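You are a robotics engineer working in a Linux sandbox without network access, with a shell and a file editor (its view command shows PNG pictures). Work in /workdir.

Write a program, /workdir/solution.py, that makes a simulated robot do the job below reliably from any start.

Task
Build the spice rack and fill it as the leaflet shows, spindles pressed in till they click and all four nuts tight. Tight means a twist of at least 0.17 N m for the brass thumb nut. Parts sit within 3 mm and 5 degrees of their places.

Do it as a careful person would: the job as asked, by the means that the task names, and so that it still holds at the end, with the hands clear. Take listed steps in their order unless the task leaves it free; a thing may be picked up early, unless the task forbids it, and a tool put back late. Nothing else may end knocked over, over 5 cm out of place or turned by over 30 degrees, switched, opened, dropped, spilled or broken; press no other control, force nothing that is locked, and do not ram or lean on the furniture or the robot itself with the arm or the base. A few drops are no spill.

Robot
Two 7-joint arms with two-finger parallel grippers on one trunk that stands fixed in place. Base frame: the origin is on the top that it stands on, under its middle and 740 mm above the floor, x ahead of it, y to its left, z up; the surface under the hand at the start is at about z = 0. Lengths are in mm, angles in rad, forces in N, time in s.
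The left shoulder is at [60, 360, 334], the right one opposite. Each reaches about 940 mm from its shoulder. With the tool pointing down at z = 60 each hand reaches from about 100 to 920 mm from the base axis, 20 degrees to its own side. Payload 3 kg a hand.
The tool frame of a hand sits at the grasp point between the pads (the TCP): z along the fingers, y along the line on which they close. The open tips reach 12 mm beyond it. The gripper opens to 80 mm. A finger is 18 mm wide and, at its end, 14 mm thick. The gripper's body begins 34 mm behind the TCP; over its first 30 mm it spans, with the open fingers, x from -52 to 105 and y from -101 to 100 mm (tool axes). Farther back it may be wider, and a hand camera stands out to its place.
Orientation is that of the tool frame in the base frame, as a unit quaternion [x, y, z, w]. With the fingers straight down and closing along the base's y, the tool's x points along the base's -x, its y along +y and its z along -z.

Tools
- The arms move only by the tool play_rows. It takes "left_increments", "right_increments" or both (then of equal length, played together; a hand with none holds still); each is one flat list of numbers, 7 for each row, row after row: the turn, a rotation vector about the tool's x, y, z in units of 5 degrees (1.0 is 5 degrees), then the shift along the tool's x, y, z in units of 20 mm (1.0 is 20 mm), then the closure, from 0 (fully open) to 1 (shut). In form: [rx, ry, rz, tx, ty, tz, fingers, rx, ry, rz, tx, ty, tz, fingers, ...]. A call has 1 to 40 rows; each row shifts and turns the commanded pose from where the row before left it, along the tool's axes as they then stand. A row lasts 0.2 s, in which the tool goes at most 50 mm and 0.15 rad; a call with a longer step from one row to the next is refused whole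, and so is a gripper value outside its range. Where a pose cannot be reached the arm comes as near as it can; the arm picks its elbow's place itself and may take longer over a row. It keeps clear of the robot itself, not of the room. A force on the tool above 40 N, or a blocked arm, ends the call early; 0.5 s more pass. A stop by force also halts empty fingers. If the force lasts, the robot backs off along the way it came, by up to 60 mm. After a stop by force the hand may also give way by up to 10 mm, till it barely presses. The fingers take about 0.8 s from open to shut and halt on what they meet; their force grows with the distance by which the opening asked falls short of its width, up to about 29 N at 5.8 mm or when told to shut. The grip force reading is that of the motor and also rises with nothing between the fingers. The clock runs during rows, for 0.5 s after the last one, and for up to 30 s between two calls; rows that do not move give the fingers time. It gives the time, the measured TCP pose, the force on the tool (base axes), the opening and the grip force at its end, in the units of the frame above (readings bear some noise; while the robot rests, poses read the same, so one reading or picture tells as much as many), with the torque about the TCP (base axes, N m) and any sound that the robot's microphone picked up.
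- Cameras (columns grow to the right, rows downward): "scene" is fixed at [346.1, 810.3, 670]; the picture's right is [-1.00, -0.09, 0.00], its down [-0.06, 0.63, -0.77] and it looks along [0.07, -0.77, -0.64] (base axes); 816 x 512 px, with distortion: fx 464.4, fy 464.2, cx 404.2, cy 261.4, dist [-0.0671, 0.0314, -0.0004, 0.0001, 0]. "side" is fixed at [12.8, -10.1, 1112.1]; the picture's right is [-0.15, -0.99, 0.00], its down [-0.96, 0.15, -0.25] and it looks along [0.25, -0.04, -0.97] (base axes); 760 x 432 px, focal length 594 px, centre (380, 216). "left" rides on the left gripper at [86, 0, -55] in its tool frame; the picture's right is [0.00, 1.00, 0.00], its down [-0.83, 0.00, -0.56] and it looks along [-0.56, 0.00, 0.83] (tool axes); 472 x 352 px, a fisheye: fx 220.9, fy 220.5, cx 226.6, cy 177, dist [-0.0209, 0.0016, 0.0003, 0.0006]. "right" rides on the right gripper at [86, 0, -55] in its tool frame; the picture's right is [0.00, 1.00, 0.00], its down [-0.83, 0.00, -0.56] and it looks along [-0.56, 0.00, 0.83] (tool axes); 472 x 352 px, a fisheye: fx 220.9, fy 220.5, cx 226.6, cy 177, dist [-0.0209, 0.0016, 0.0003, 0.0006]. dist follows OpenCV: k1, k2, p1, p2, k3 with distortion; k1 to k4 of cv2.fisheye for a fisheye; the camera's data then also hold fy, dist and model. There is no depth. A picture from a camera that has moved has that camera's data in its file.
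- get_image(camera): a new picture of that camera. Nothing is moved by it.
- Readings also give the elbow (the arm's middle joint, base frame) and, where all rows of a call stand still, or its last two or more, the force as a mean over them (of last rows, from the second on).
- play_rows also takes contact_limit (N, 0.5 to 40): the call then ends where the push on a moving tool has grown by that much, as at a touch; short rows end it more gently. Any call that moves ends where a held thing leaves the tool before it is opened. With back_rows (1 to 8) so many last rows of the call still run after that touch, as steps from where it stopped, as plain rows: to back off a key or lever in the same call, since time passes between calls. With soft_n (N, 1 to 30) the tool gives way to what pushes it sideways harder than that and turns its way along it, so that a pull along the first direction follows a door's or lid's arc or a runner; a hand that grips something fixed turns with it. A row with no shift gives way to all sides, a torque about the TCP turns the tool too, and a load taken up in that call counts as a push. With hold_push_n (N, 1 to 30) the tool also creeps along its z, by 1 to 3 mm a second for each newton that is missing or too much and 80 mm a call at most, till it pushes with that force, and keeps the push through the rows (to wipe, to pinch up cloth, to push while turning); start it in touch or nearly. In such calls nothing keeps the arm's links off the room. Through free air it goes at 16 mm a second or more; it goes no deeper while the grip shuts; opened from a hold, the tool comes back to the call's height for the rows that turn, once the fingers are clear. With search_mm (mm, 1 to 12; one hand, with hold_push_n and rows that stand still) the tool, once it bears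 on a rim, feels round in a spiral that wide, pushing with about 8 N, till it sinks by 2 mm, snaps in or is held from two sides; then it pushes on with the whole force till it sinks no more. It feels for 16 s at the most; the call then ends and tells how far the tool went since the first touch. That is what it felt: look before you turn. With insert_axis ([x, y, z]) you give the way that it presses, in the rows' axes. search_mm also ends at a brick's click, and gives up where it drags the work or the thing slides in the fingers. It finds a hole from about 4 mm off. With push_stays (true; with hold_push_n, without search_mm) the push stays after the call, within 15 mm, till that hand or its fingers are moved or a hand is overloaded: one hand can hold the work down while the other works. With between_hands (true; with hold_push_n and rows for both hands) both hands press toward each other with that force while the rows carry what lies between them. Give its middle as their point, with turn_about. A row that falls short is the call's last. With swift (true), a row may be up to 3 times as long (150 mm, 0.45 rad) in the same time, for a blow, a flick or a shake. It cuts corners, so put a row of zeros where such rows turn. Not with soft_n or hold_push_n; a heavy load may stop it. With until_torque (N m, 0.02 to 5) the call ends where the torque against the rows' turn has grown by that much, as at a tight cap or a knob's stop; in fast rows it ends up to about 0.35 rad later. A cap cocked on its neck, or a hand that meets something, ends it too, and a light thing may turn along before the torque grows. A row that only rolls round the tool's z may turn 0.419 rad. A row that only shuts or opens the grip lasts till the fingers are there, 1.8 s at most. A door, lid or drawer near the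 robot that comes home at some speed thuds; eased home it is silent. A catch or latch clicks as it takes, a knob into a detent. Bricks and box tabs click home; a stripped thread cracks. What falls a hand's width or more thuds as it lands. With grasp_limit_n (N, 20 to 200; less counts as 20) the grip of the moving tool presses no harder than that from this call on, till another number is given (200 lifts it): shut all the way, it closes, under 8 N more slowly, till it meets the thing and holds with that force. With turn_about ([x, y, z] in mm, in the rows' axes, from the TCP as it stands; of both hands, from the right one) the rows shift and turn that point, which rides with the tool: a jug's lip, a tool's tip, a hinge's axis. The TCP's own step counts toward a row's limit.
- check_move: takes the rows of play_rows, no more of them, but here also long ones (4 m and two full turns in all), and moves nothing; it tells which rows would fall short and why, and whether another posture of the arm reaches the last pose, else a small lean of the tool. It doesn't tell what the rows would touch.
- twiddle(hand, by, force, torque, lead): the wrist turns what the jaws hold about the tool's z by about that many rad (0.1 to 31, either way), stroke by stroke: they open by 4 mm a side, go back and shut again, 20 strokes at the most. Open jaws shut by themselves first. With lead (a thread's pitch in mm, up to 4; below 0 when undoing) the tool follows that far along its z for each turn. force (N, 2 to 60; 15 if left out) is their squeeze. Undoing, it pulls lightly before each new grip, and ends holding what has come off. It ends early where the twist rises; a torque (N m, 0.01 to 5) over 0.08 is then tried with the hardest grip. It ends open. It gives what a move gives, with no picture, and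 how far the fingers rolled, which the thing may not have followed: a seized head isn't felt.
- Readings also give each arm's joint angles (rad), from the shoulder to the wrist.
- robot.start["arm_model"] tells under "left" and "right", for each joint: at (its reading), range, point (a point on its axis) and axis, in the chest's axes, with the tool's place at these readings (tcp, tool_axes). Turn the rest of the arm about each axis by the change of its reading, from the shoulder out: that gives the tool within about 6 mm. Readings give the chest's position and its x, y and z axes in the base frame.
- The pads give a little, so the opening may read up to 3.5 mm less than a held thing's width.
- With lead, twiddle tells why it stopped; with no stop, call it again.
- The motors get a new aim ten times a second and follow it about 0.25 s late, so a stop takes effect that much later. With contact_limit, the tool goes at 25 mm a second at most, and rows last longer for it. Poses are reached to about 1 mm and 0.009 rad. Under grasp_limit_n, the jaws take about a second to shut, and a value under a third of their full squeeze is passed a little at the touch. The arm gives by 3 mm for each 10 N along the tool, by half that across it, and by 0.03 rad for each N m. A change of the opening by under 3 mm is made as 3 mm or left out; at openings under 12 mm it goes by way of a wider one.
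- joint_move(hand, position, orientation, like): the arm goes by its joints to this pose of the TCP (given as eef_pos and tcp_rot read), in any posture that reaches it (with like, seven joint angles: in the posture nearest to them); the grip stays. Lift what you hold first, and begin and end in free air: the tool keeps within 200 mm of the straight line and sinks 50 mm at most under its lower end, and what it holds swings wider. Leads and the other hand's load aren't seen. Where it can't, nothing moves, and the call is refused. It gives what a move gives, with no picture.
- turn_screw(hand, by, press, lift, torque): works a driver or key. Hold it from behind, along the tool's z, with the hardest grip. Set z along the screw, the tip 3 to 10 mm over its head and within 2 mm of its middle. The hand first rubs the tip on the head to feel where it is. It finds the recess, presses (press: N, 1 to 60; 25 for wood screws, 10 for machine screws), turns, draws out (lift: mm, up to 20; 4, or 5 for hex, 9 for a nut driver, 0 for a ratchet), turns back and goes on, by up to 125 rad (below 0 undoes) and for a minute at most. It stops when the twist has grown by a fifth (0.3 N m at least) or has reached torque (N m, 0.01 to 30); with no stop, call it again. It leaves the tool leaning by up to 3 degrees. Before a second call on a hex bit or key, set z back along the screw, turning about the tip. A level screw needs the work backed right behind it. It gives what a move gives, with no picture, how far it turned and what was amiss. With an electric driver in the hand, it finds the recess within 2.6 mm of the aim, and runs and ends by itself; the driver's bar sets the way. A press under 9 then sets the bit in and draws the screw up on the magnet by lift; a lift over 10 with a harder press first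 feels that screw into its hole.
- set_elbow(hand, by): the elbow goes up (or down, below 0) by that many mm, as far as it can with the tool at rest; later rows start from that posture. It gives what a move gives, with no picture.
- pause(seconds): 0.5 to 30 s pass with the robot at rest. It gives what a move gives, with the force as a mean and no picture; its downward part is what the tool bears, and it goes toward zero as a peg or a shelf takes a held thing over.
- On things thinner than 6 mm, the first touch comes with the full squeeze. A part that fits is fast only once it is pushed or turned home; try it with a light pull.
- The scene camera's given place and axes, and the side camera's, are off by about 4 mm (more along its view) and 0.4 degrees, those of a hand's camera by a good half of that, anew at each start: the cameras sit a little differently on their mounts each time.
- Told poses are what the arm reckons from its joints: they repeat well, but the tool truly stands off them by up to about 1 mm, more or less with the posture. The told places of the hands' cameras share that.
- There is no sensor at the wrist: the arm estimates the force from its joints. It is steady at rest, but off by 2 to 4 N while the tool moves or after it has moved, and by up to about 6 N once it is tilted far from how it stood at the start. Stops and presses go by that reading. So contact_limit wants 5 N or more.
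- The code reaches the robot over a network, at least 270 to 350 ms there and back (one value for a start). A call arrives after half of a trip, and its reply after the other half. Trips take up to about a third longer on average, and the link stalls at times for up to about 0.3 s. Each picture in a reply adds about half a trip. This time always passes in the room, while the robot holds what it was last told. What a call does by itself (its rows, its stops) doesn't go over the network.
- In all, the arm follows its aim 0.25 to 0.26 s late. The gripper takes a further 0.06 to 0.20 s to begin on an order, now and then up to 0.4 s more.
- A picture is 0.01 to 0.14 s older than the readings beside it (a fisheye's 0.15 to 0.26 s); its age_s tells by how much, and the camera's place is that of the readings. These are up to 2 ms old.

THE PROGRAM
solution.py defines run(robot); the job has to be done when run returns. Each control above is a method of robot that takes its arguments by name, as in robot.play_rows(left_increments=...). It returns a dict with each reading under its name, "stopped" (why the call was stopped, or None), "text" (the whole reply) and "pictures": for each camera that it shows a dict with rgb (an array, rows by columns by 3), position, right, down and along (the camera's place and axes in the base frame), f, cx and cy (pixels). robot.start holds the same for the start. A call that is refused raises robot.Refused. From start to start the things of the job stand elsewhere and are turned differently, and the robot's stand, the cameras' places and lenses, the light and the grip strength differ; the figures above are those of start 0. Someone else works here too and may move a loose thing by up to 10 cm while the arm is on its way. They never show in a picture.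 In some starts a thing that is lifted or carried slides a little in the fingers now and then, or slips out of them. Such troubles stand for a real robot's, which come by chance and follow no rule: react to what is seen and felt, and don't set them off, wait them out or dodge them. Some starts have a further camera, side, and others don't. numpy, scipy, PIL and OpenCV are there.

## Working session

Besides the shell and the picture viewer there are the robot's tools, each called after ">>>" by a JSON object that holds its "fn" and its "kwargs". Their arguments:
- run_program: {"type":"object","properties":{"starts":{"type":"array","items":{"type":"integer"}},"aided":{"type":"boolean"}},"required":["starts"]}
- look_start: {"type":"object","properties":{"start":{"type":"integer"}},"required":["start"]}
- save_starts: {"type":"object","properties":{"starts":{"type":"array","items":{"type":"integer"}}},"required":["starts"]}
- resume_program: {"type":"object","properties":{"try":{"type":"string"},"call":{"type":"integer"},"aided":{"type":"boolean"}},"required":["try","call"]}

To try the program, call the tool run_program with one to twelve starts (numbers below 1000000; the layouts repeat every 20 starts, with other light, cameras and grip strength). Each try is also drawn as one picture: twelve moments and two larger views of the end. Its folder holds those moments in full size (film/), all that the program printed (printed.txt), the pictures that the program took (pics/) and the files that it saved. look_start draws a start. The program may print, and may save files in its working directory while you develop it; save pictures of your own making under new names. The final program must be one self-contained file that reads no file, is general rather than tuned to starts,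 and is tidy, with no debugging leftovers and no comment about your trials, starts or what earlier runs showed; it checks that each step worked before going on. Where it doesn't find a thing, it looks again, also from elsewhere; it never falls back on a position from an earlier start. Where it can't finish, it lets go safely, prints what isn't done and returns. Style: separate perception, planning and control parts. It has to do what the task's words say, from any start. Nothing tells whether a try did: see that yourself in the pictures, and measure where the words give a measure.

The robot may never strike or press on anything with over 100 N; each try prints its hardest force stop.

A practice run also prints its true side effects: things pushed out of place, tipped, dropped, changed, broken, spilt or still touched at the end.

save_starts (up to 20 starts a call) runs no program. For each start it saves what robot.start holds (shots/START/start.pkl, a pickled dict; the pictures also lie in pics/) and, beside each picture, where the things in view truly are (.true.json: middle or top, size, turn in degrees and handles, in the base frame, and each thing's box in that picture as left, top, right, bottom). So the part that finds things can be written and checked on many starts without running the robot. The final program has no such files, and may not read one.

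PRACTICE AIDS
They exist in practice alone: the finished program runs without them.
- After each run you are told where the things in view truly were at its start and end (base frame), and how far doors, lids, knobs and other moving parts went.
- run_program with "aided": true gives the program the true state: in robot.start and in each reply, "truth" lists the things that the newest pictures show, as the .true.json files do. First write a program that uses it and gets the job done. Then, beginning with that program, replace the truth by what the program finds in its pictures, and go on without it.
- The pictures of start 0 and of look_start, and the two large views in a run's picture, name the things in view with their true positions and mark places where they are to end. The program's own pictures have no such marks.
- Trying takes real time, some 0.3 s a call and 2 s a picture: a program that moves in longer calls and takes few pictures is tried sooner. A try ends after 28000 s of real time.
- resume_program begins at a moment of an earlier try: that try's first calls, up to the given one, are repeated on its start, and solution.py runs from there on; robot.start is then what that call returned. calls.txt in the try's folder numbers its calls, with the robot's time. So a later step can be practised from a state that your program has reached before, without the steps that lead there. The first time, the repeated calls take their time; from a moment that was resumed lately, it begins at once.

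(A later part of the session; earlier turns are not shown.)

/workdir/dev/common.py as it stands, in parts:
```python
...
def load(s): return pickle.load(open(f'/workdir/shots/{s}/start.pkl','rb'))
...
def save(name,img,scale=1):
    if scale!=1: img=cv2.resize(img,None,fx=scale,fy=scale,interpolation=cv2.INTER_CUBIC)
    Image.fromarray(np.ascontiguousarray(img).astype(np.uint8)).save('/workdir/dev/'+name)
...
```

>>> {"fn": "run_program", "kwargs": {"starts": [238,239,240,241,242,243,244,245,246,247,248,249], "aided": false}}

```text
start 238: the program ran to its end; ended at 1799 s after 555 calls; force stops 0; side effects: none; picture: runs/056_start238/film.png
truly, at the start (base frame, mm): rack shelf board middle [243.0, 167.0, 45.0], turned 93.0 degrees; end board middle [353.0, 388.0, 25.0], turned 142.0 degrees; end board middle [122.0, -214.0, 25.0], turned -71.0 degrees; bored rail middle [229.0, 563.0, 5.0], turned -3.0 degrees; grooved rail middle [367.0, 494.0, 5.0], turned 0.0 degrees; back board middle [297.0, -168.0, 46.0], turned -37.0 degrees; paprika jar middle [248.0, -309.0, 46.0], turned -113.0 degrees; turmeric jar middle [359.0, 240.0, 46.0], turned 12.0 degrees; oregano jar middle [349.0, 2.0, 46.0], turned 106.0 degrees; pepper jar middle [81.0, -89.0, 46.0], turned 65.0 degrees; gallery spindle middle [286.0, -100.0, 40.0], turned -127.0 degrees; gallery spindle middle [326.0, -130.0, 40.0], turned -127.0 degrees; gallery spindle middle [366.0, -160.0, 40.0], turned -127.0 degrees; brass thumb nut middle [232.0, 629.0, 9.0], turned 95.0 degrees; brass thumb nut middle [106.0, 81.0, 9.0], turned 142.0 degrees; brass thumb nut middle [352.0, 83.0, 9.0], turned -83.0 degrees
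truly, at the end (base frame, mm): rack shelf board middle [461.0, -336.0, 45.0], turned 163.0 degrees; end board middle [340.0, -299.0, 43.0], turned 163.0 degrees; end board middle [583.0, -374.0, 43.0], turned -17.0 degrees; bored rail middle [473.0, -300.0, 73.0], turned 163.0 degrees; grooved rail middle [450.0, -372.0, 73.0], turned 163.0 degrees; back board middle [450.0, -373.0, 42.0], turned 163.0 degrees; paprika jar middle [542.0, -361.0, 56.0], turned -55.0 degrees; turmeric jar middle [488.0, -345.0, 56.0], turned -5.0 degrees; oregano jar middle [435.0, -328.0, 56.0], turned 134.0 degrees; pepper jar middle [381.0, -311.0, 56.0], turned -118.0 degrees; gallery spindle middle [419.0, -283.0, 42.0], turned -136.0 degrees; gallery spindle middle [473.0, -300.0, 42.0], turned -122.0 degrees; gallery spindle middle [526.0, -316.0, 42.0], turned 178.0 degrees; brass thumb nut middle [329.0, -335.0, 86.0], turned -57.0 degrees; brass thumb nut middle [594.0, -337.0, 86.0], turned 79.0 degrees; brass thumb nut middle [351.0, -262.0, 86.0], turned -69.0 degrees
The rack is built and filled.

start 239: the program ran to its end; ended at 1987 s after 574 calls; force stops 0; side effects: none; picture: runs/056_start239/film.png
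truly, at the start (base frame, mm): rack shelf board middle [324.0, 129.0, 45.0], turned -88.0 degrees; end board middle [211.0, 104.0, 25.0], turned 172.0 degrees; end board middle [466.0, 70.0, 25.0], turned 122.0 degrees; bored rail middle [367.0, 443.0, 5.0], turned -173.0 degrees; grooved rail middle [383.0, 625.0, 5.0], turned 178.0 degrees; back board middle [387.0, -190.0, 46.0], turned 0.0 degrees; paprika jar middle [191.0, -145.0, 46.0], turned -81.0 degrees; turmeric jar middle [463.0, 264.0, 46.0], turned -116.0 degrees; oregano jar middle [226.0, -280.0, 46.0], turned 126.0 degrees; pepper jar middle [505.0, -10.0, 46.0], turned -66.0 degrees; gallery spindle middle [337.0, -143.0, 40.0], turned -90.0 degrees; gallery spindle middle [387.0, -142.0, 40.0], turned -90.0 degrees; gallery spindle middle [437.0, -142.0, 40.0], turned -90.0 degrees; brass thumb nut middle [341.0, 518.0, 9.0], turned -64.0 degrees; brass thumb nut middle [143.0, 431.0, 9.0], turned 129.0 degrees; brass thumb nut middle [406.0, 328.0, 9.0], turned 113.0 degrees
truly, at the end (base frame, mm): rack shelf board middle [321.0, 129.0, 45.0], turned -93.0 degrees; end board middle [313.0, 3.0, 43.0], turned 87.0 degrees; end board middle [328.0, 256.0, 43.0], turned -93.0 degrees; bored rail middle [283.0, 132.0, 73.0], turned 87.0 degrees; grooved rail middle [359.0, 127.0, 73.0], turned 87.0 degrees; back board middle [359.0, 127.0, 42.0], turned -93.0 degrees; paprika jar middle [326.0, 212.0, 56.0], turned -24.0 degrees; turmeric jar middle [322.0, 157.0, 56.0], turned -74.0 degrees; oregano jar middle [319.0, 102.0, 56.0], turned 77.0 degrees; pepper jar middle [316.0, 45.0, 56.0], turned -99.0 degrees; gallery spindle middle [280.0, 76.0, 42.0], turned -106.0 degrees; gallery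 spindle middle [283.0, 132.0, 42.0], turned -62.0 degrees; gallery spindle middle [286.0, 187.0, 42.0], turned -51.0 degrees; brass thumb nut middle [366.0, 254.0, 86.0], turned -113.0 degrees; brass thumb nut middle [351.0, 0.0, 86.0], turned -11.0 degrees; brass thumb nut middle [291.0, 258.0, 86.0], turned 95.0 degrees
The rack is built and filled.

start 240: the program ran to its end; ended at 1877 s after 568 calls; force stops 0; side effects: none; picture: runs/056_start240/film.png
truly, at the start (base frame, mm): rack shelf board middle [252.0, -32.0, 45.0], turned -9.0 degrees; end board middle [244.0, 220.0, 25.0], turned 98.0 degrees; end board middle [356.0, -181.0, 25.0], turned -16.0 degrees; bored rail middle [462.0, 412.0, 5.0], turned -168.0 degrees; grooved rail middle [365.0, 300.0, 5.0], turned 14.0 degrees; back board middle [288.0, -383.0, 46.0], turned 14.0 degrees; paprika jar middle [472.0, -438.0, 46.0], turned -28.0 degrees; turmeric jar middle [189.0, 154.0, 46.0], turned 121.0 degrees; oregano jar middle [385.0, -507.0, 46.0], turned 46.0 degrees; pepper jar middle [412.0, -283.0, 46.0], turned -167.0 degrees; gallery spindle middle [228.0, -348.0, 40.0], turned -76.0 degrees; gallery spindle middle [277.0, -336.0, 40.0], turned -76.0 degrees; gallery spindle middle [326.0, -325.0, 40.0], turned -76.0 degrees; brass thumb nut middle [365.0, 78.0, 9.0], turned 70.0 degrees; brass thumb nut middle [433.0, 57.0, 9.0], turned -80.0 degrees; brass thumb nut middle [195.0, 93.0, 9.0], turned 92.0 degrees
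truly, at the end (base frame, mm): rack shelf board middle [270.0, -41.0, 45.0], turned -104.0 degrees; end board middle [300.0, 83.0, 43.0], turned 77.0 degrees; end board middle [240.0, -164.0, 43.0], turned -104.0 degrees; bored rail middle [233.0, -32.0, 73.0], turned 76.0 degrees; grooved rail middle [307.0, -49.0, 73.0], turned 76.0 degrees; back board middle [307.0, -50.0, 42.0], turned 76.0 degrees; paprika jar middle [290.0, 42.0, 56.0], turned 79.0 degrees; turmeric jar middle [277.0, -14.0, 56.0], turned 18.0 degrees; oregano jar middle [264.0, -67.0, 56.0], turned 137.0 degrees; pepper jar middle [250.0, -122.0, 56.0], turned 119.0 degrees; gallery spindle middle [220.0, -86.0, 42.0], turned -177.0 degrees; gallery spindle middle [246.0, 23.0, 42.0], turned -59.0 degrees; gallery spindle middle [233.0, -32.0, 42.0], turned -163.0 degrees; brass thumb nut middle [337.0, 74.0, 86.0], turned -167.0 degrees; brass thumb nut middle [204.0, -155.0, 86.0], turned -137.0 degrees; brass thumb nut middle [278.0, -173.0, 86.0], turned 28.0 degrees
The rack is built and filled.

start 241: the program ran to its end; ended at 1800 s after 534 calls; force stops 0; side effects: none; picture: runs/056_start241/film.png
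truly, at the start (base frame, mm): rack shelf board middle [236.0, -206.0, 45.0], turned -90.0 degrees; end board middle [97.0, -175.0, 25.0], turned -1.0 degrees; end board middle [365.0, -592.0, 25.0], turned -43.0 degrees; bored rail middle [179.0, 85.0, 5.0], turned 11.0 degrees; grooved rail middle [294.0, 257.0, 5.0], turned -17.0 degrees; back board middle [257.0, -465.0, 46.0], turned 18.0 degrees; paprika jar middle [257.0, -568.0, 46.0], turned 47.0 degrees; turmeric jar middle [336.0, -113.0, 46.0], turned -57.0 degrees; pepper jar middle [352.0, -251.0, 46.0], turned -14.0 degrees; gallery spindle middle [194.0, -436.0, 40.0], turned -72.0 degrees; gallery spindle middle [242.0, -420.0, 40.0], turned -72.0 degrees; gallery spindle middle [289.0, -404.0, 40.0], turned -72.0 degrees; brass thumb nut middle [135.0, -96.0, 9.0], turned -52.0 degrees; brass thumb nut middle [345.0, -48.0, 9.0], turned 26.0 degrees; brass thumb nut middle [134.0, -48.0, 9.0], turned -106.0 degrees; brass thumb nut middle [423.0, 74.0, 9.0], turned -162.0 degrees
truly, at the end (base frame, mm): rack shelf board middle [447.0, 303.0, 45.0], turned -18.0 degrees; end board middle [568.0, 265.0, 43.0], turned -18.0 degrees; end board middle [326.0, 342.0, 43.0], turned 162.0 degrees; bored rail middle [436.0, 267.0, 73.0], turned -18.0 degrees; grooved rail middle [459.0, 339.0, 73.0], turned -18.0 degrees; back board middle [459.0, 339.0, 42.0], turned 162.0 degrees; paprika jar middle [367.0, 329.0, 56.0], turned -16.0 degrees; turmeric jar middle [421.0, 312.0, 56.0], turned -74.0 degrees; oregano jar middle [474.0, 295.0, 56.0], turned -10.0 degrees; pepper jar middle [527.0, 278.0, 56.0], turned 29.0 degrees; gallery spindle middle [489.0, 250.0, 42.0], turned -167.0 degrees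; gallery spindle middle [435.0, 267.0, 42.0], turned -107.0 degrees; gallery spindle middle [382.0, 284.0, 42.0], turned 162.0 degrees; brass thumb nut middle [556.0, 228.0, 86.0], turned -55.0 degrees; brass thumb nut middle [580.0, 301.0, 86.0], turned 157.0 degrees; brass thumb nut middle [314.0, 305.0, 86.0], turned -93.0 degrees
The rack is built and filled.

start 242: the program ran to its end; ended at 1924 s after 609 calls; force stops 0; side effects: none; picture: runs/056_start242/film.png
truly, at the start (base frame, mm): rack shelf board middle [186.0, 98.0, 45.0], turned -180.0 degrees; end board middle [214.0, -2.0, 25.0], turned 59.0 degrees; end board middle [173.0, -273.0, 25.0], turned 63.0 degrees; bored rail middle [408.0, 372.0, 5.0], turned 5.0 degrees; grooved rail middle [262.0, 425.0, 5.0], turned -2.0 degrees; back board middle [434.0, -198.0, 46.0], turned -3.0 degrees; paprika jar middle [321.0, -406.0, 46.0], turned 77.0 degrees; turmeric jar middle [409.0, 93.0, 46.0], turned 24.0 degrees; oregano jar middle [104.0, -123.0, 46.0], turned -143.0 degrees; pepper jar middle [379.0, -11.0, 46.0], turned 8.0 degrees; gallery spindle middle [387.0, -148.0, 40.0], turned -93.0 degrees; gallery spindle middle [436.0, -150.0, 40.0], turned -93.0 degrees; gallery spindle middle [486.0, -153.0, 40.0], turned -93.0 degrees; brass thumb nut middle [193.0, 365.0, 9.0], turned 172.0 degrees; brass thumb nut middle [346.0, 492.0, 9.0], turned 9.0 degrees; brass thumb nut middle [386.0, 315.0, 9.0], turned -89.0 degrees
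truly, at the end (base frame, mm): rack shelf board middle [339.0, 182.0, 45.0], turned -123.0 degrees; end board middle [270.0, 76.0, 43.0], turned 57.0 degrees; end board middle [408.0, 289.0, 43.0], turned 57.0 degrees; bored rail middle [308.0, 203.0, 73.0], turned -123.0 degrees; grooved rail middle [371.0, 162.0, 73.0], turned 57.0 degrees; back board middle [371.0, 162.0, 42.0], turned 57.0 degrees; paprika jar middle [385.0, 252.0, 56.0], turned -46.0 degrees; turmeric jar middle [354.0, 207.0, 56.0], turned 46.0 degrees; oregano jar middle [325.0, 159.0, 56.0], turned 4.0 degrees; pepper jar middle [293.0, 111.0, 56.0], turned 5.0 degrees; gallery spindle middle [277.0, 156.0, 42.0], turned -64.0 degrees; gallery spindle middle [307.0, 203.0, 42.0], turned -65.0 degrees; gallery spindle middle [338.0, 250.0, 42.0], turned -63.0 degrees; brass thumb nut middle [302.0, 55.0, 86.0], turned -161.0 degrees; brass thumb nut middle [376.0, 310.0, 86.0], turned 66.0 degrees; brass thumb nut middle [238.0, 96.0, 86.0], turned -39.0 degrees
The rack is built and filled.

start 243: the program ran to its end; ended at 1887 s after 595 calls; force stops 0; side effects: none; picture: runs/056_start243/film.png
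truly, at the start (base frame, mm): rack shelf board middle [365.0, -299.0, 45.0], turned 172.0 degrees; end board middle [428.0, -149.0, 25.0], turned 153.0 degrees; end board middle [216.0, -172.0, 25.0], turned 70.0 degrees; bored rail middle [282.0, 204.0, 5.0], turned 1.0 degrees; grooved rail middle [335.0, 351.0, 5.0], turned 36.0 degrees; back board middle [257.0, -522.0, 46.0], turned -12.0 degrees; paprika jar middle [234.0, -676.0, 46.0], turned -51.0 degrees; turmeric jar middle [415.0, 47.0, 46.0], turned -130.0 degrees; oregano jar middle [511.0, -554.0, 46.0], turned 21.0 degrees; pepper jar middle [60.0, -222.0, 46.0], turned -139.0 degrees; gallery spindle middle [218.0, -465.0, 40.0], turned -102.0 degrees; gallery spindle middle [267.0, -475.0, 40.0], turned -102.0 degrees; gallery spindle middle [316.0, -485.0, 40.0], turned -102.0 degrees; brass thumb nut middle [445.0, -51.0, 9.0], turned 140.0 degrees; brass thumb nut middle [332.0, -39.0, 9.0], turned 120.0 degrees; brass thumb nut middle [179.0, 35.0, 9.0], turned -169.0 degrees
truly, at the end (base frame, mm): rack shelf board middle [317.0, 16.0, 45.0], turned 94.0 degrees; end board middle [309.0, 143.0, 43.0], turned -86.0 degrees; end board middle [326.0, -111.0, 43.0], turned 94.0 degrees; bored rail middle [355.0, 18.0, 73.0], turned -86.0 degrees; grooved rail middle [279.0, 13.0, 73.0], turned 94.0 degrees; back board middle [279.0, 13.0, 42.0], turned -86.0 degrees; paprika jar middle [323.0, -69.0, 56.0], turned 12.0 degrees; turmeric jar middle [320.0, -12.0, 56.0], turned -141.0 degrees; oregano jar middle [315.0, 43.0, 56.0], turned 85.0 degrees; pepper jar middle [312.0, 100.0, 56.0], turned 75.0 degrees; gallery spindle middle [352.0, 74.0, 42.0], turned 49.0 degrees; gallery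 spindle middle [355.0, 18.0, 42.0], turned 154.0 degrees; gallery spindle middle [359.0, -38.0, 42.0], turned 4.0 degrees; brass thumb nut middle [347.0, 145.0, 86.0], turned 71.0 degrees; brass thumb nut middle [364.0, -108.0, 86.0], turned -42.0 degrees; brass thumb nut middle [271.0, 140.0, 86.0], turned -77.0 degrees
The rack is built and filled.

start 244: the program ran to its end; ended at 1654 s after 479 calls; force stops 0; side effects: none; picture: runs/056_start244/film.png
truly, at the start (base frame, mm): rack shelf board middle [304.0, -96.0, 45.0], turned -97.0 degrees; end board middle [509.0, 218.0, 25.0], turned 92.0 degrees; end board middle [485.0, 57.0, 25.0], turned 1.0 degrees; bored rail middle [385.0, 352.0, 5.0], turned 86.0 degrees; grooved rail middle [190.0, 126.0, 5.0], turned -83.0 degrees; back board middle [338.0, -347.0, 46.0], turned -14.0 degrees; paprika jar middle [404.0, -457.0, 46.0], turned 158.0 degrees; turmeric jar middle [474.0, 335.0, 46.0], turned 47.0 degrees; oregano jar middle [120.0, -505.0, 46.0], turned -172.0 degrees; pepper jar middle [143.0, -231.0, 46.0], turned -143.0 degrees; gallery spindle middle [300.0, -289.0, 40.0], turned -104.0 degrees; gallery spindle middle [349.0, -300.0, 40.0], turned -104.0 degrees; gallery spindle middle [397.0, -312.0, 40.0], turned -104.0 degrees; brass thumb nut middle [435.0, 139.0, 9.0], turned 143.0 degrees; brass thumb nut middle [329.0, 133.0, 9.0], turned 73.0 degrees; brass thumb nut middle [110.0, 164.0, 9.0], turned -152.0 degrees
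truly, at the end (base frame, mm): rack shelf board middle [317.0, -105.0, 45.0], turned -108.0 degrees; end board middle [356.0, 16.0, 43.0], turned 72.0 degrees; end board middle [277.0, -226.0, 43.0], turned -108.0 degrees; bored rail middle [280.0, -94.0, 73.0], turned 72.0 degrees; grooved rail middle [353.0, -117.0, 73.0], turned -108.0 degrees; back board middle [353.0, -117.0, 42.0], turned -108.0 degrees; paprika jar middle [342.0, -25.0, 56.0], turned -101.0 degrees; turmeric jar middle [325.0, -79.0, 56.0], turned 14.0 degrees; oregano jar middle [308.0, -132.0, 56.0], turned -175.0 degrees; pepper jar middle [291.0, -185.0, 56.0], turned -115.0 degrees; gallery spindle middle [298.0, -40.0, 42.0], turned 178.0 degrees; gallery spindle middle [281.0, -93.0, 42.0], turned -108.0 degrees; gallery spindle middle [263.0, -147.0, 42.0], turned -138.0 degrees; brass thumb nut middle [241.0, -214.0, 86.0], turned 3.0 degrees; brass thumb nut middle [314.0, -238.0, 86.0], turned 5.0 degrees; brass thumb nut middle [320.0, 27.0, 86.0], turned 123.0 degrees
The rack is built and filled.

start 245: the program ran to its end; ended at 1713 s after 506 calls; force stops 0; side effects: none; picture: runs/056_start245/film.png
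truly, at the start (base frame, mm): rack shelf board middle [304.0, -175.0, 45.0], turned 91.0 degrees; end board middle [219.0, 65.0, 25.0], turned -4.0 degrees; end board middle [211.0, -658.0, 25.0], turned 65.0 degrees; bored rail middle [169.0, 200.0, 5.0], turned 2.0 degrees; grooved rail middle [463.0, 222.0, 5.0], turned -10.0 degrees; back board middle [365.0, -500.0, 46.0], turned 16.0 degrees; paprika jar middle [435.0, -293.0, 46.0], turned 48.0 degrees; turmeric jar middle [454.0, 82.0, 46.0], turned -27.0 degrees; oregano jar middle [196.0, -395.0, 46.0], turned -108.0 degrees; pepper jar middle [483.0, -92.0, 46.0], turned 116.0 degrees; gallery spindle middle [304.0, -467.0, 40.0], turned -74.0 degrees; gallery spindle middle [352.0, -454.0, 40.0], turned -74.0 degrees; gallery spindle middle [400.0, -440.0, 40.0], turned -74.0 degrees; brass thumb nut middle [326.0, 96.0, 9.0], turned 74.0 degrees; brass thumb nut middle [368.0, 42.0, 9.0], turned 121.0 degrees; brass thumb nut middle [64.0, 112.0, 9.0], turned 78.0 degrees
truly, at the end (base frame, mm): rack shelf board middle [338.0, -140.0, 45.0], turned 91.0 degrees; end board middle [337.0, -13.0, 43.0], turned -89.0 degrees; end board middle [340.0, -267.0, 43.0], turned 91.0 degrees; bored rail middle [376.0, -139.0, 73.0], turned 91.0 degrees; grooved rail middle [300.0, -140.0, 73.0], turned -89.0 degrees; back board middle [300.0, -141.0, 42.0], turned 91.0 degrees; paprika jar middle [340.0, -224.0, 56.0], turned 48.0 degrees; turmeric jar middle [339.0, -168.0, 56.0], turned -87.0 degrees; oregano jar middle [338.0, -111.0, 56.0], turned 177.0 degrees; pepper jar middle [338.0, -55.0, 56.0], turned 71.0 degrees; gallery spindle middle [376.0, -83.0, 42.0], turned 135.0 degrees; gallery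 spindle middle [376.0, -139.0, 42.0], turned -44.0 degrees; gallery spindle middle [377.0, -195.0, 42.0], turned -60.0 degrees; brass thumb nut middle [302.0, -267.0, 86.0], turned 85.0 degrees; brass thumb nut middle [375.0, -12.0, 86.0], turned -143.0 degrees; brass thumb nut middle [378.0, -266.0, 86.0], turned -112.0 degrees
The rack is built and filled.

start 246: the program ran to its end; ended at 2651 s after 874 calls; force stops 0; side effects: none; picture: runs/056_start246/film.png
truly, at the start (base frame, mm): rack shelf board middle [351.0, 148.0, 45.0], turned 98.0 degrees; end board middle [202.0, 270.0, 25.0], turned 106.0 degrees; end board middle [112.0, 62.0, 25.0], turned -44.0 degrees; bored rail middle [305.0, 568.0, 5.0], turned 4.0 degrees; grooved rail middle [95.0, 490.0, 5.0], turned 178.0 degrees; back board middle [406.0, -135.0, 46.0], turned 22.0 degrees; paprika jar middle [156.0, -236.0, 46.0], turned -146.0 degrees; turmeric jar middle [440.0, 426.0, 46.0], turned 176.0 degrees; oregano jar middle [479.0, -257.0, 46.0], turned -76.0 degrees; pepper jar middle [70.0, -135.0, 46.0], turned -69.0 degrees; gallery spindle middle [342.0, -109.0, 40.0], turned -68.0 degrees; gallery spindle middle [389.0, -91.0, 40.0], turned -68.0 degrees; gallery spindle middle [435.0, -72.0, 40.0], turned -68.0 degrees; brass thumb nut middle [160.0, 416.0, 9.0], turned 154.0 degrees; brass thumb nut middle [136.0, 546.0, 9.0], turned -29.0 degrees; brass thumb nut middle [452.0, 236.0, 9.0], turned -140.0 degrees
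truly, at the end (base frame, mm): rack shelf board middle [352.0, 135.0, 45.0], turned 91.0 degrees; end board middle [348.0, 262.0, 43.0], turned 91.0 degrees; end board middle [354.0, 8.0, 43.0], turned -89.0 degrees; bored rail middle [389.0, 136.0, 73.0], turned -89.0 degrees; grooved rail middle [313.0, 134.0, 73.0], turned 91.0 degrees; back board middle [313.0, 135.0, 42.0], turned -89.0 degrees; paprika jar middle [354.0, 51.0, 56.0], turned 126.0 degrees; turmeric jar middle [353.0, 107.0, 56.0], turned 132.0 degrees; oregano jar middle [351.0, 164.0, 56.0], turned -60.0 degrees; pepper jar middle [70.0, -135.0, 46.0], turned -69.0 degrees; gallery spindle middle [388.0, 192.0, 42.0], turned -57.0 degrees; gallery spindle middle [390.0, 136.0, 42.0], turned -174.0 degrees; gallery spindle middle [391.0, 80.0, 42.0], turned -57.0 degrees; brass thumb nut middle [386.0, 263.0, 86.0], turned -159.0 degrees; brass thumb nut middle [393.0, 9.0, 86.0], turned 100.0 degrees; brass thumb nut middle [310.0, 261.0, 86.0], turned 116.0 degrees
Stopped early: the way down is not as planned.
Not done: black jar

start 247: the program ran to its end; ended at 1936 s after 592 calls; force stops 0; side effects: none; picture: runs/056_start247/film.png
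truly, at the start (base frame, mm): rack shelf board middle [269.0, 144.0, 45.0], turned -92.0 degrees; end board middle [380.0, 255.0, 25.0], turned -144.0 degrees; end board middle [98.0, 85.0, 25.0], turned -44.0 degrees; bored rail middle [526.0, 432.0, 5.0], turned 16.0 degrees; grooved rail middle [334.0, 575.0, 5.0], turned 170.0 degrees; back board middle [414.0, -118.0, 46.0], turned 30.0 degrees; paprika jar middle [318.0, -274.0, 46.0], turned 84.0 degrees; turmeric jar middle [521.0, 327.0, 46.0], turned 128.0 degrees; oregano jar middle [509.0, -245.0, 46.0], turned 140.0 degrees; pepper jar middle [215.0, -160.0, 46.0], turned 117.0 degrees; gallery spindle middle [347.0, -101.0, 40.0], turned -60.0 degrees; gallery spindle middle [390.0, -76.0, 40.0], turned -60.0 degrees; gallery spindle middle [434.0, -51.0, 40.0], turned -60.0 degrees; brass thumb nut middle [172.0, 240.0, 9.0], turned -52.0 degrees; brass thumb nut middle [321.0, 427.0, 9.0], turned 14.0 degrees; brass thumb nut middle [381.0, 108.0, 9.0], turned 127.0 degrees
truly, at the end (base frame, mm): rack shelf board middle [275.0, 106.0, 45.0], turned -98.0 degrees; end board middle [293.0, 232.0, 43.0], turned -98.0 degrees; end board middle [257.0, -19.0, 43.0], turned -98.0 degrees; bored rail middle [238.0, 112.0, 73.0], turned -98.0 degrees; grooved rail middle [312.0, 101.0, 73.0], turned 82.0 degrees; back board middle [313.0, 101.0, 42.0], turned 82.0 degrees; paprika jar middle [287.0, 190.0, 56.0], turned 1.0 degrees; turmeric jar middle [279.0, 135.0, 56.0], turned -46.0 degrees; oregano jar middle [270.0, 79.0, 56.0], turned -76.0 degrees; pepper jar middle [263.0, 23.0, 56.0], turned 93.0 degrees; gallery spindle middle [229.0, 56.0, 42.0], turned -128.0 degrees; gallery spindle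 middle [245.0, 167.0, 42.0], turned -8.0 degrees; gallery spindle middle [237.0, 112.0, 42.0], turned -39.0 degrees; brass thumb nut middle [255.0, 238.0, 86.0], turned -135.0 degrees; brass thumb nut middle [219.0, -14.0, 86.0], turned 60.0 degrees; brass thumb nut middle [294.0, -25.0, 86.0], turned 162.0 degrees
The rack is built and filled.

start 248: the program ran to its end; ended at 2139 s after 687 calls; force stops 0; side effects: none; picture: runs/056_start248/film.png
truly, at the start (base frame, mm): rack shelf board middle [307.0, -143.0, 45.0], turned -97.0 degrees; end board middle [177.0, -103.0, 25.0], turned 133.0 degrees; end board middle [247.0, -399.0, 25.0], turned 165.0 degrees; bored rail middle [268.0, 168.0, 5.0], turned 2.0 degrees; grooved rail middle [310.0, 317.0, 5.0], turned 172.0 degrees; back board middle [428.0, -478.0, 46.0], turned 12.0 degrees; paprika jar middle [102.0, -617.0, 46.0], turned 56.0 degrees; turmeric jar middle [437.0, -91.0, 46.0], turned 157.0 degrees; oregano jar middle [185.0, -528.0, 46.0], turned 84.0 degrees; pepper jar middle [348.0, -350.0, 46.0], turned 70.0 degrees; gallery spindle middle [369.0, -441.0, 40.0], turned -78.0 degrees; gallery spindle middle [418.0, -431.0, 40.0], turned -78.0 degrees; gallery spindle middle [467.0, -420.0, 40.0], turned -78.0 degrees; brass thumb nut middle [315.0, 58.0, 9.0], turned 28.0 degrees; brass thumb nut middle [359.0, 104.0, 9.0], turned 11.0 degrees; brass thumb nut middle [259.0, 89.0, 9.0], turned 72.0 degrees
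truly, at the end (base frame, mm): rack shelf board middle [395.0, 31.0, 45.0], turned -130.0 degrees; end board middle [314.0, -66.0, 43.0], turned -130.0 degrees; end board middle [477.0, 128.0, 43.0], turned 50.0 degrees; bored rail middle [366.0, 55.0, 73.0], turned 50.0 degrees; grooved rail middle [424.0, 7.0, 73.0], turned -130.0 degrees; back board middle [425.0, 7.0, 42.0], turned -130.0 degrees; paprika jar middle [449.0, 96.0, 56.0], turned 121.0 degrees; turmeric jar middle [413.0, 53.0, 56.0], turned -133.0 degrees; oregano jar middle [377.0, 9.0, 56.0], turned 43.0 degrees; pepper jar middle [341.0, -33.0, 56.0], turned 75.0 degrees; gallery spindle middle [330.0, 13.0, 42.0], turned -9.0 degrees; gallery spindle middle [366.0, 56.0, 42.0], turned -26.0 degrees; gallery spindle middle [402.0, 98.0, 42.0], turned -24.0 degrees; brass thumb nut middle [506.0, 104.0, 86.0], turned -1.0 degrees; brass thumb nut middle [343.0, -91.0, 86.0], turned -78.0 degrees; brass thumb nut middle [285.0, -42.0, 86.0], turned 23.0 degrees
The rack is built and filled.

start 249: the program ran to its end; ended at 2210 s after 740 calls; force stops 0; side effects: none; picture: runs/056_start249/film.png
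truly, at the start (base frame, mm): rack shelf board middle [279.0, -217.0, 45.0], turned -84.0 degrees; end board middle [420.0, -272.0, 25.0], turned -71.0 degrees; end board middle [407.0, -405.0, 25.0], turned 160.0 degrees; bored rail middle [291.0, 142.0, 5.0], turned -12.0 degrees; grooved rail middle [410.0, 270.0, 5.0], turned 174.0 degrees; back board middle [297.0, -568.0, 46.0], turned -10.0 degrees; paprika jar middle [122.0, -681.0, 46.0], turned -152.0 degrees; turmeric jar middle [221.0, -16.0, 46.0], turned -37.0 degrees; oregano jar middle [91.0, -507.0, 46.0], turned 34.0 degrees; pepper jar middle [289.0, -430.0, 46.0], turned 149.0 degrees; gallery spindle middle [256.0, -512.0, 40.0], turned -100.0 degrees; gallery spindle middle [306.0, -521.0, 40.0], turned -100.0 degrees; gallery spindle middle [355.0, -530.0, 40.0], turned -100.0 degrees; brass thumb nut middle [145.0, -123.0, 9.0], turned 28.0 degrees; brass thumb nut middle [509.0, -7.0, 9.0], turned 35.0 degrees; brass thumb nut middle [55.0, 98.0, 9.0], turned -72.0 degrees
truly, at the end (base frame, mm): rack shelf board middle [322.0, -56.0, 45.0], turned -104.0 degrees; end board middle [292.0, -179.0, 43.0], turned -104.0 degrees; end board middle [352.0, 68.0, 43.0], turned -104.0 degrees; bored rail middle [285.0, -46.0, 73.0], turned -104.0 degrees; grooved rail middle [359.0, -65.0, 73.0], turned 76.0 degrees; back board middle [359.0, -65.0, 42.0], turned 76.0 degrees; paprika jar middle [342.0, 26.0, 56.0], turned 56.0 degrees; turmeric jar middle [329.0, -29.0, 56.0], turned 54.0 degrees; oregano jar middle [315.0, -83.0, 56.0], turned 51.0 degrees; pepper jar middle [302.0, -138.0, 56.0], turned -44.0 degrees; gallery spindle middle [272.0, -101.0, 42.0], turned -58.0 degrees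; gallery spindle middle [285.0, -47.0, 42.0], turned -27.0 degrees; gallery spindle middle [299.0, 8.0, 42.0], turned 59.0 degrees; brass thumb nut middle [255.0, -170.0, 86.0], turned -82.0 degrees; brass thumb nut middle [316.0, 77.0, 86.0], turned 97.0 degrees; brass thumb nut middle [389.0, 59.0, 86.0], turned -112.0 degrees
The rack is built and filled.
```

View /workdir/runs/056_start246/film.png

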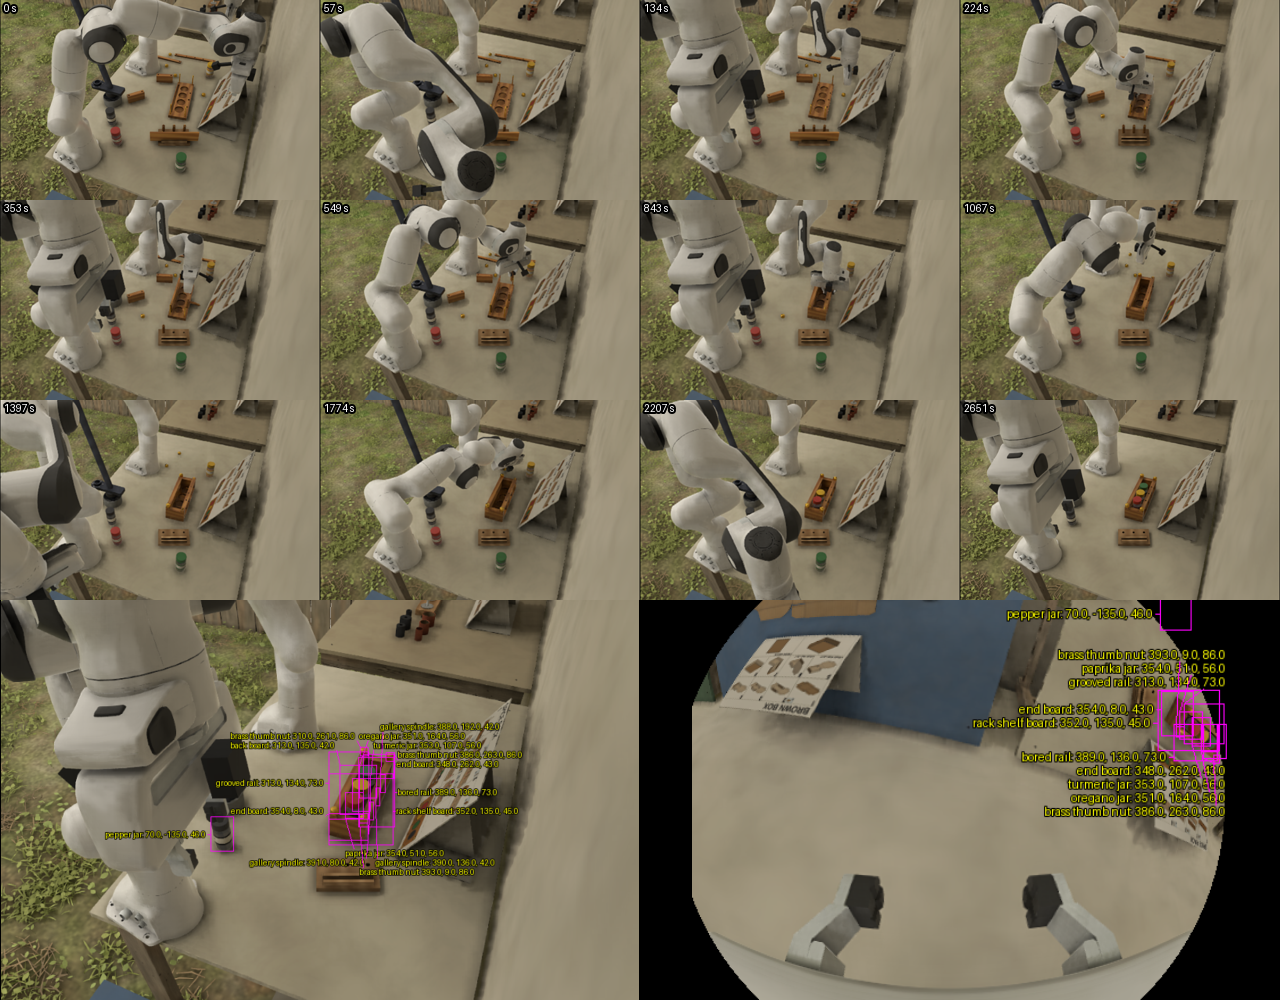

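```bash
cd /workdir; ls runs/056_start246 | head; ls runs/056_start246/pics | tail -4; ls runs/056_start246/pics | wc -l; sed -n '700,880p' runs/056_start246/calls.txt | cut -c1-170 | awk 'NR%1==0' | tail -120; cat dev/replay.py
```

```text
calls.txt
film
film.png
pics
printed.txt
solution.py
922_left.json
922_left.png
932_left.json
932_left.png
350
741 2191.0 s play_rows
742 2193.5 s play_rows
743 2194.8 s play_rows
744 2196.6 s play_rows
745 2198.7 s joint_move
746 2200.5 s joint_move
747 2201.9 s play_rows
748 2204.9 s joint_move
749 2207.3 s joint_move
750 2210.3 s joint_move
751 2210.7 s get_image
752 2214.0 s joint_move
753 2214.3 s get_image
754 2215.7 s play_rows
755 2220.8 s play_rows
756 2222.8 s play_rows
757 2224.4 s play_rows
758 2226.3 s play_rows
759 2229.3 s joint_move
760 2230.6 s joint_move
761 2231.0 s get_image
762 2234.3 s joint_move
763 2236.2 s joint_move
764 2236.5 s get_image
765 2240.8 s play_rows
766 2244.9 s play_rows
767 2247.1 s play_rows
768 2248.7 s play_rows
769 2251.2 s play_rows
770 2252.4 s play_rows
771 2254.2 s play_rows
772 2267.3 s joint_move
773 2269.9 s joint_move
774 2272.0 s joint_move
775 2273.4 s play_rows
776 2275.6 s joint_move
777 2277.3 s joint_move
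778 2284.7 s play_rows
779 2287.0 s joint_move
780 2299.4 s joint_move
781 2327.0 s joint_move
782 2331.0 s joint_move
783 2332.4 s joint_move
784 2336.3 s play_rows
785 2336.6 s get_image
786 2340.0 s play_rows
787 2340.3 s get_image
788 2345.6 s joint_move
789 2347.5 s joint_move
790 2349.5 s joint_move
791 2352.2 s joint_move
792 2354.2 s play_rows
793 2355.8 s joint_move
794 2357.7 s joint_move
795 2359.7 s joint_move
796 2361.4 s joint_move
797 2361.8 s get_image
798 2363.7 s joint_move
799 2366.1 s joint_move
800 2366.4 s get_image
801 2370.7 s joint_move
802 2373.2 s joint_move
803 2375.5 s joint_move
804 2377.9 s joint_move
805 2380.3 s joint_move
806 2383.2 s joint_move
807 2385.5 s joint_move
808 2385.8 s get_image
809 2405.7 s play_rows
810 2406.0 s get_image
811 2408.8 s joint_move
812 2411.5 s joint_move
813 2411.8 s get_image
814 2427.8 s play_rows
815 2428.2 s get_image
816 2433.6 s play_rows
817 2433.9 s get_image
818 2466.6 s joint_move
819 2467.8 s play_rows
820 2471.0 s play_rows
821 2475.2 s play_rows
822 2475.5 s get_image
823 2480.9 s play_rows
824 2481.3 s get_image
825 2496.9 s play_rows
826 2500.2 s play_rows
827 2505.4 s play_rows
828 2505.7 s get_image
829 2509.1 s joint_move
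830 2511.2 s joint_move
831 2512.8 s joint_move
832 2518.1 s play_rows
833 2520.6 s joint_move
834 2544.0 s play_rows
835 2547.8 s joint_move
836 2551.1 s joint_move
837 2552.7 s joint_move
838 2554.1 s joint_move
839 2554.5 s get_image
840 2586.1 s joint_move
841 2587.8 s joint_move
842 2588.1 s get_image
843 2589.6 s play_rows
844 2593.8 s play_rows
845 2595.4 s play_rows
846 2627.2 s joint_move
847 2629.0 s joint_move
848 2630.8 s joint_move
849 2634.0 s joint_move
850 2635.5 s joint_move
851 2635.8 s get_image
852 2638.1 s joint_move
853 2640.5 s joint_move
854 2642.8 s joint_move
855 2645.0 s joint_move
856 2647.0 s joint_move
857 2648.0 s joint_move
858 2649.1 s joint_move
859 2650.2 s joint_move
860 2651.2 s joint_move
"replays a logged run against solution.py; the calls must be the same"
import sys,os,runpy,numpy as np
sys.path.insert(0,'/workdir/dev')
from common import log
st,it=log(sys.argv[1]); prog=runpy.run_path(sys.argv[2] if len(sys.argv)>2 else '/workdir/solution.py')
class Done(BaseException): pass
class R:
    start=st; i=0; bad=None
    class Refused(Exception): pass
    def __getattr__(s,name):
        def f(**k):
            if R.bad: raise Done
            n,kk,r=it[R.i]; R.i+=1
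            same=n==name and k.keys()==kk.keys() and all(k[a]==kk[a] if isinstance(k[a],str) else np.shape(k[a])==np.shape(kk[a]) and np.allclose(k[a],kk[a],atol=2e-3) for a in k)
            if not same: R.bad=f'{R.i} {n} vs {name}'; raise Done
            if isinstance(r,str): raise R.Refused(r)
            return r
        return f
try: prog['run'](R())
except Done: pass
print(sys.argv[1],'diverged at '+R.bad if R.bad else f'same, {R.i} of {len(it)} calls')
```

```bash
cd /workdir; ls runs/056_start246/pics/*.png | sed 's/.*\///' | tail -24 | tr '\n' ' '; cat runs/056_start246/pics/932_left.json | head -c 600; python3 - <<'EOF'
import glob,json,numpy as np
from PIL import Image,ImageDraw
fs=sorted(glob.glob('/workdir/runs/056_start246/pics/*.png'))[-16:]
W=Image.new('RGB',(472*4,352*4))
for i,f in enumerate(fs):
    im=Image.open(f).convert('RGB'); j=json.load(open(f[:-3]+'json'))
    d=ImageDraw.Draw(im); d.text((4,4),f.split('/')[-1]+' '+str(np.round(j['position'])),fill=(255,255,0))
    W.paste(im,(472*(i%4),352*(i//4)))
W.resize((1600,1193)).save('/workdir/dev/o.png')
EOF
grep -n "POLE" -A3 src/b_parts.py src/a_geometry.py src/d_kinematics.py | head -30
```

```text
782_left.png 791_left.png 793_left.png 801_left.png 804_left.png 817_right.png 819_right.png 827_right.png 830_right.png 854_left.png 857_left.png 867_right.png 870_right.png 878_left.png 881_left.png 884_left.png 887_left.png 890_left.png 898_left.png 901_left.png 907_left.png 919_left.png 922_left.png 932_left.png {"position": [107.6, -65.0, 225.9], "right": [0.8613, -0.508, 0.0018], "down": [-0.5047, -0.8552, 0.1175], "along": [-0.0582, -0.1022, -0.993], "f": 220.9, "cx": 226.6, "cy": 177.0, "fy": 220.5, "dist": [-0.0209, 0.0016, 0.0003, 0.0006], "model": "fisheye", "age_s": 0.182}
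```

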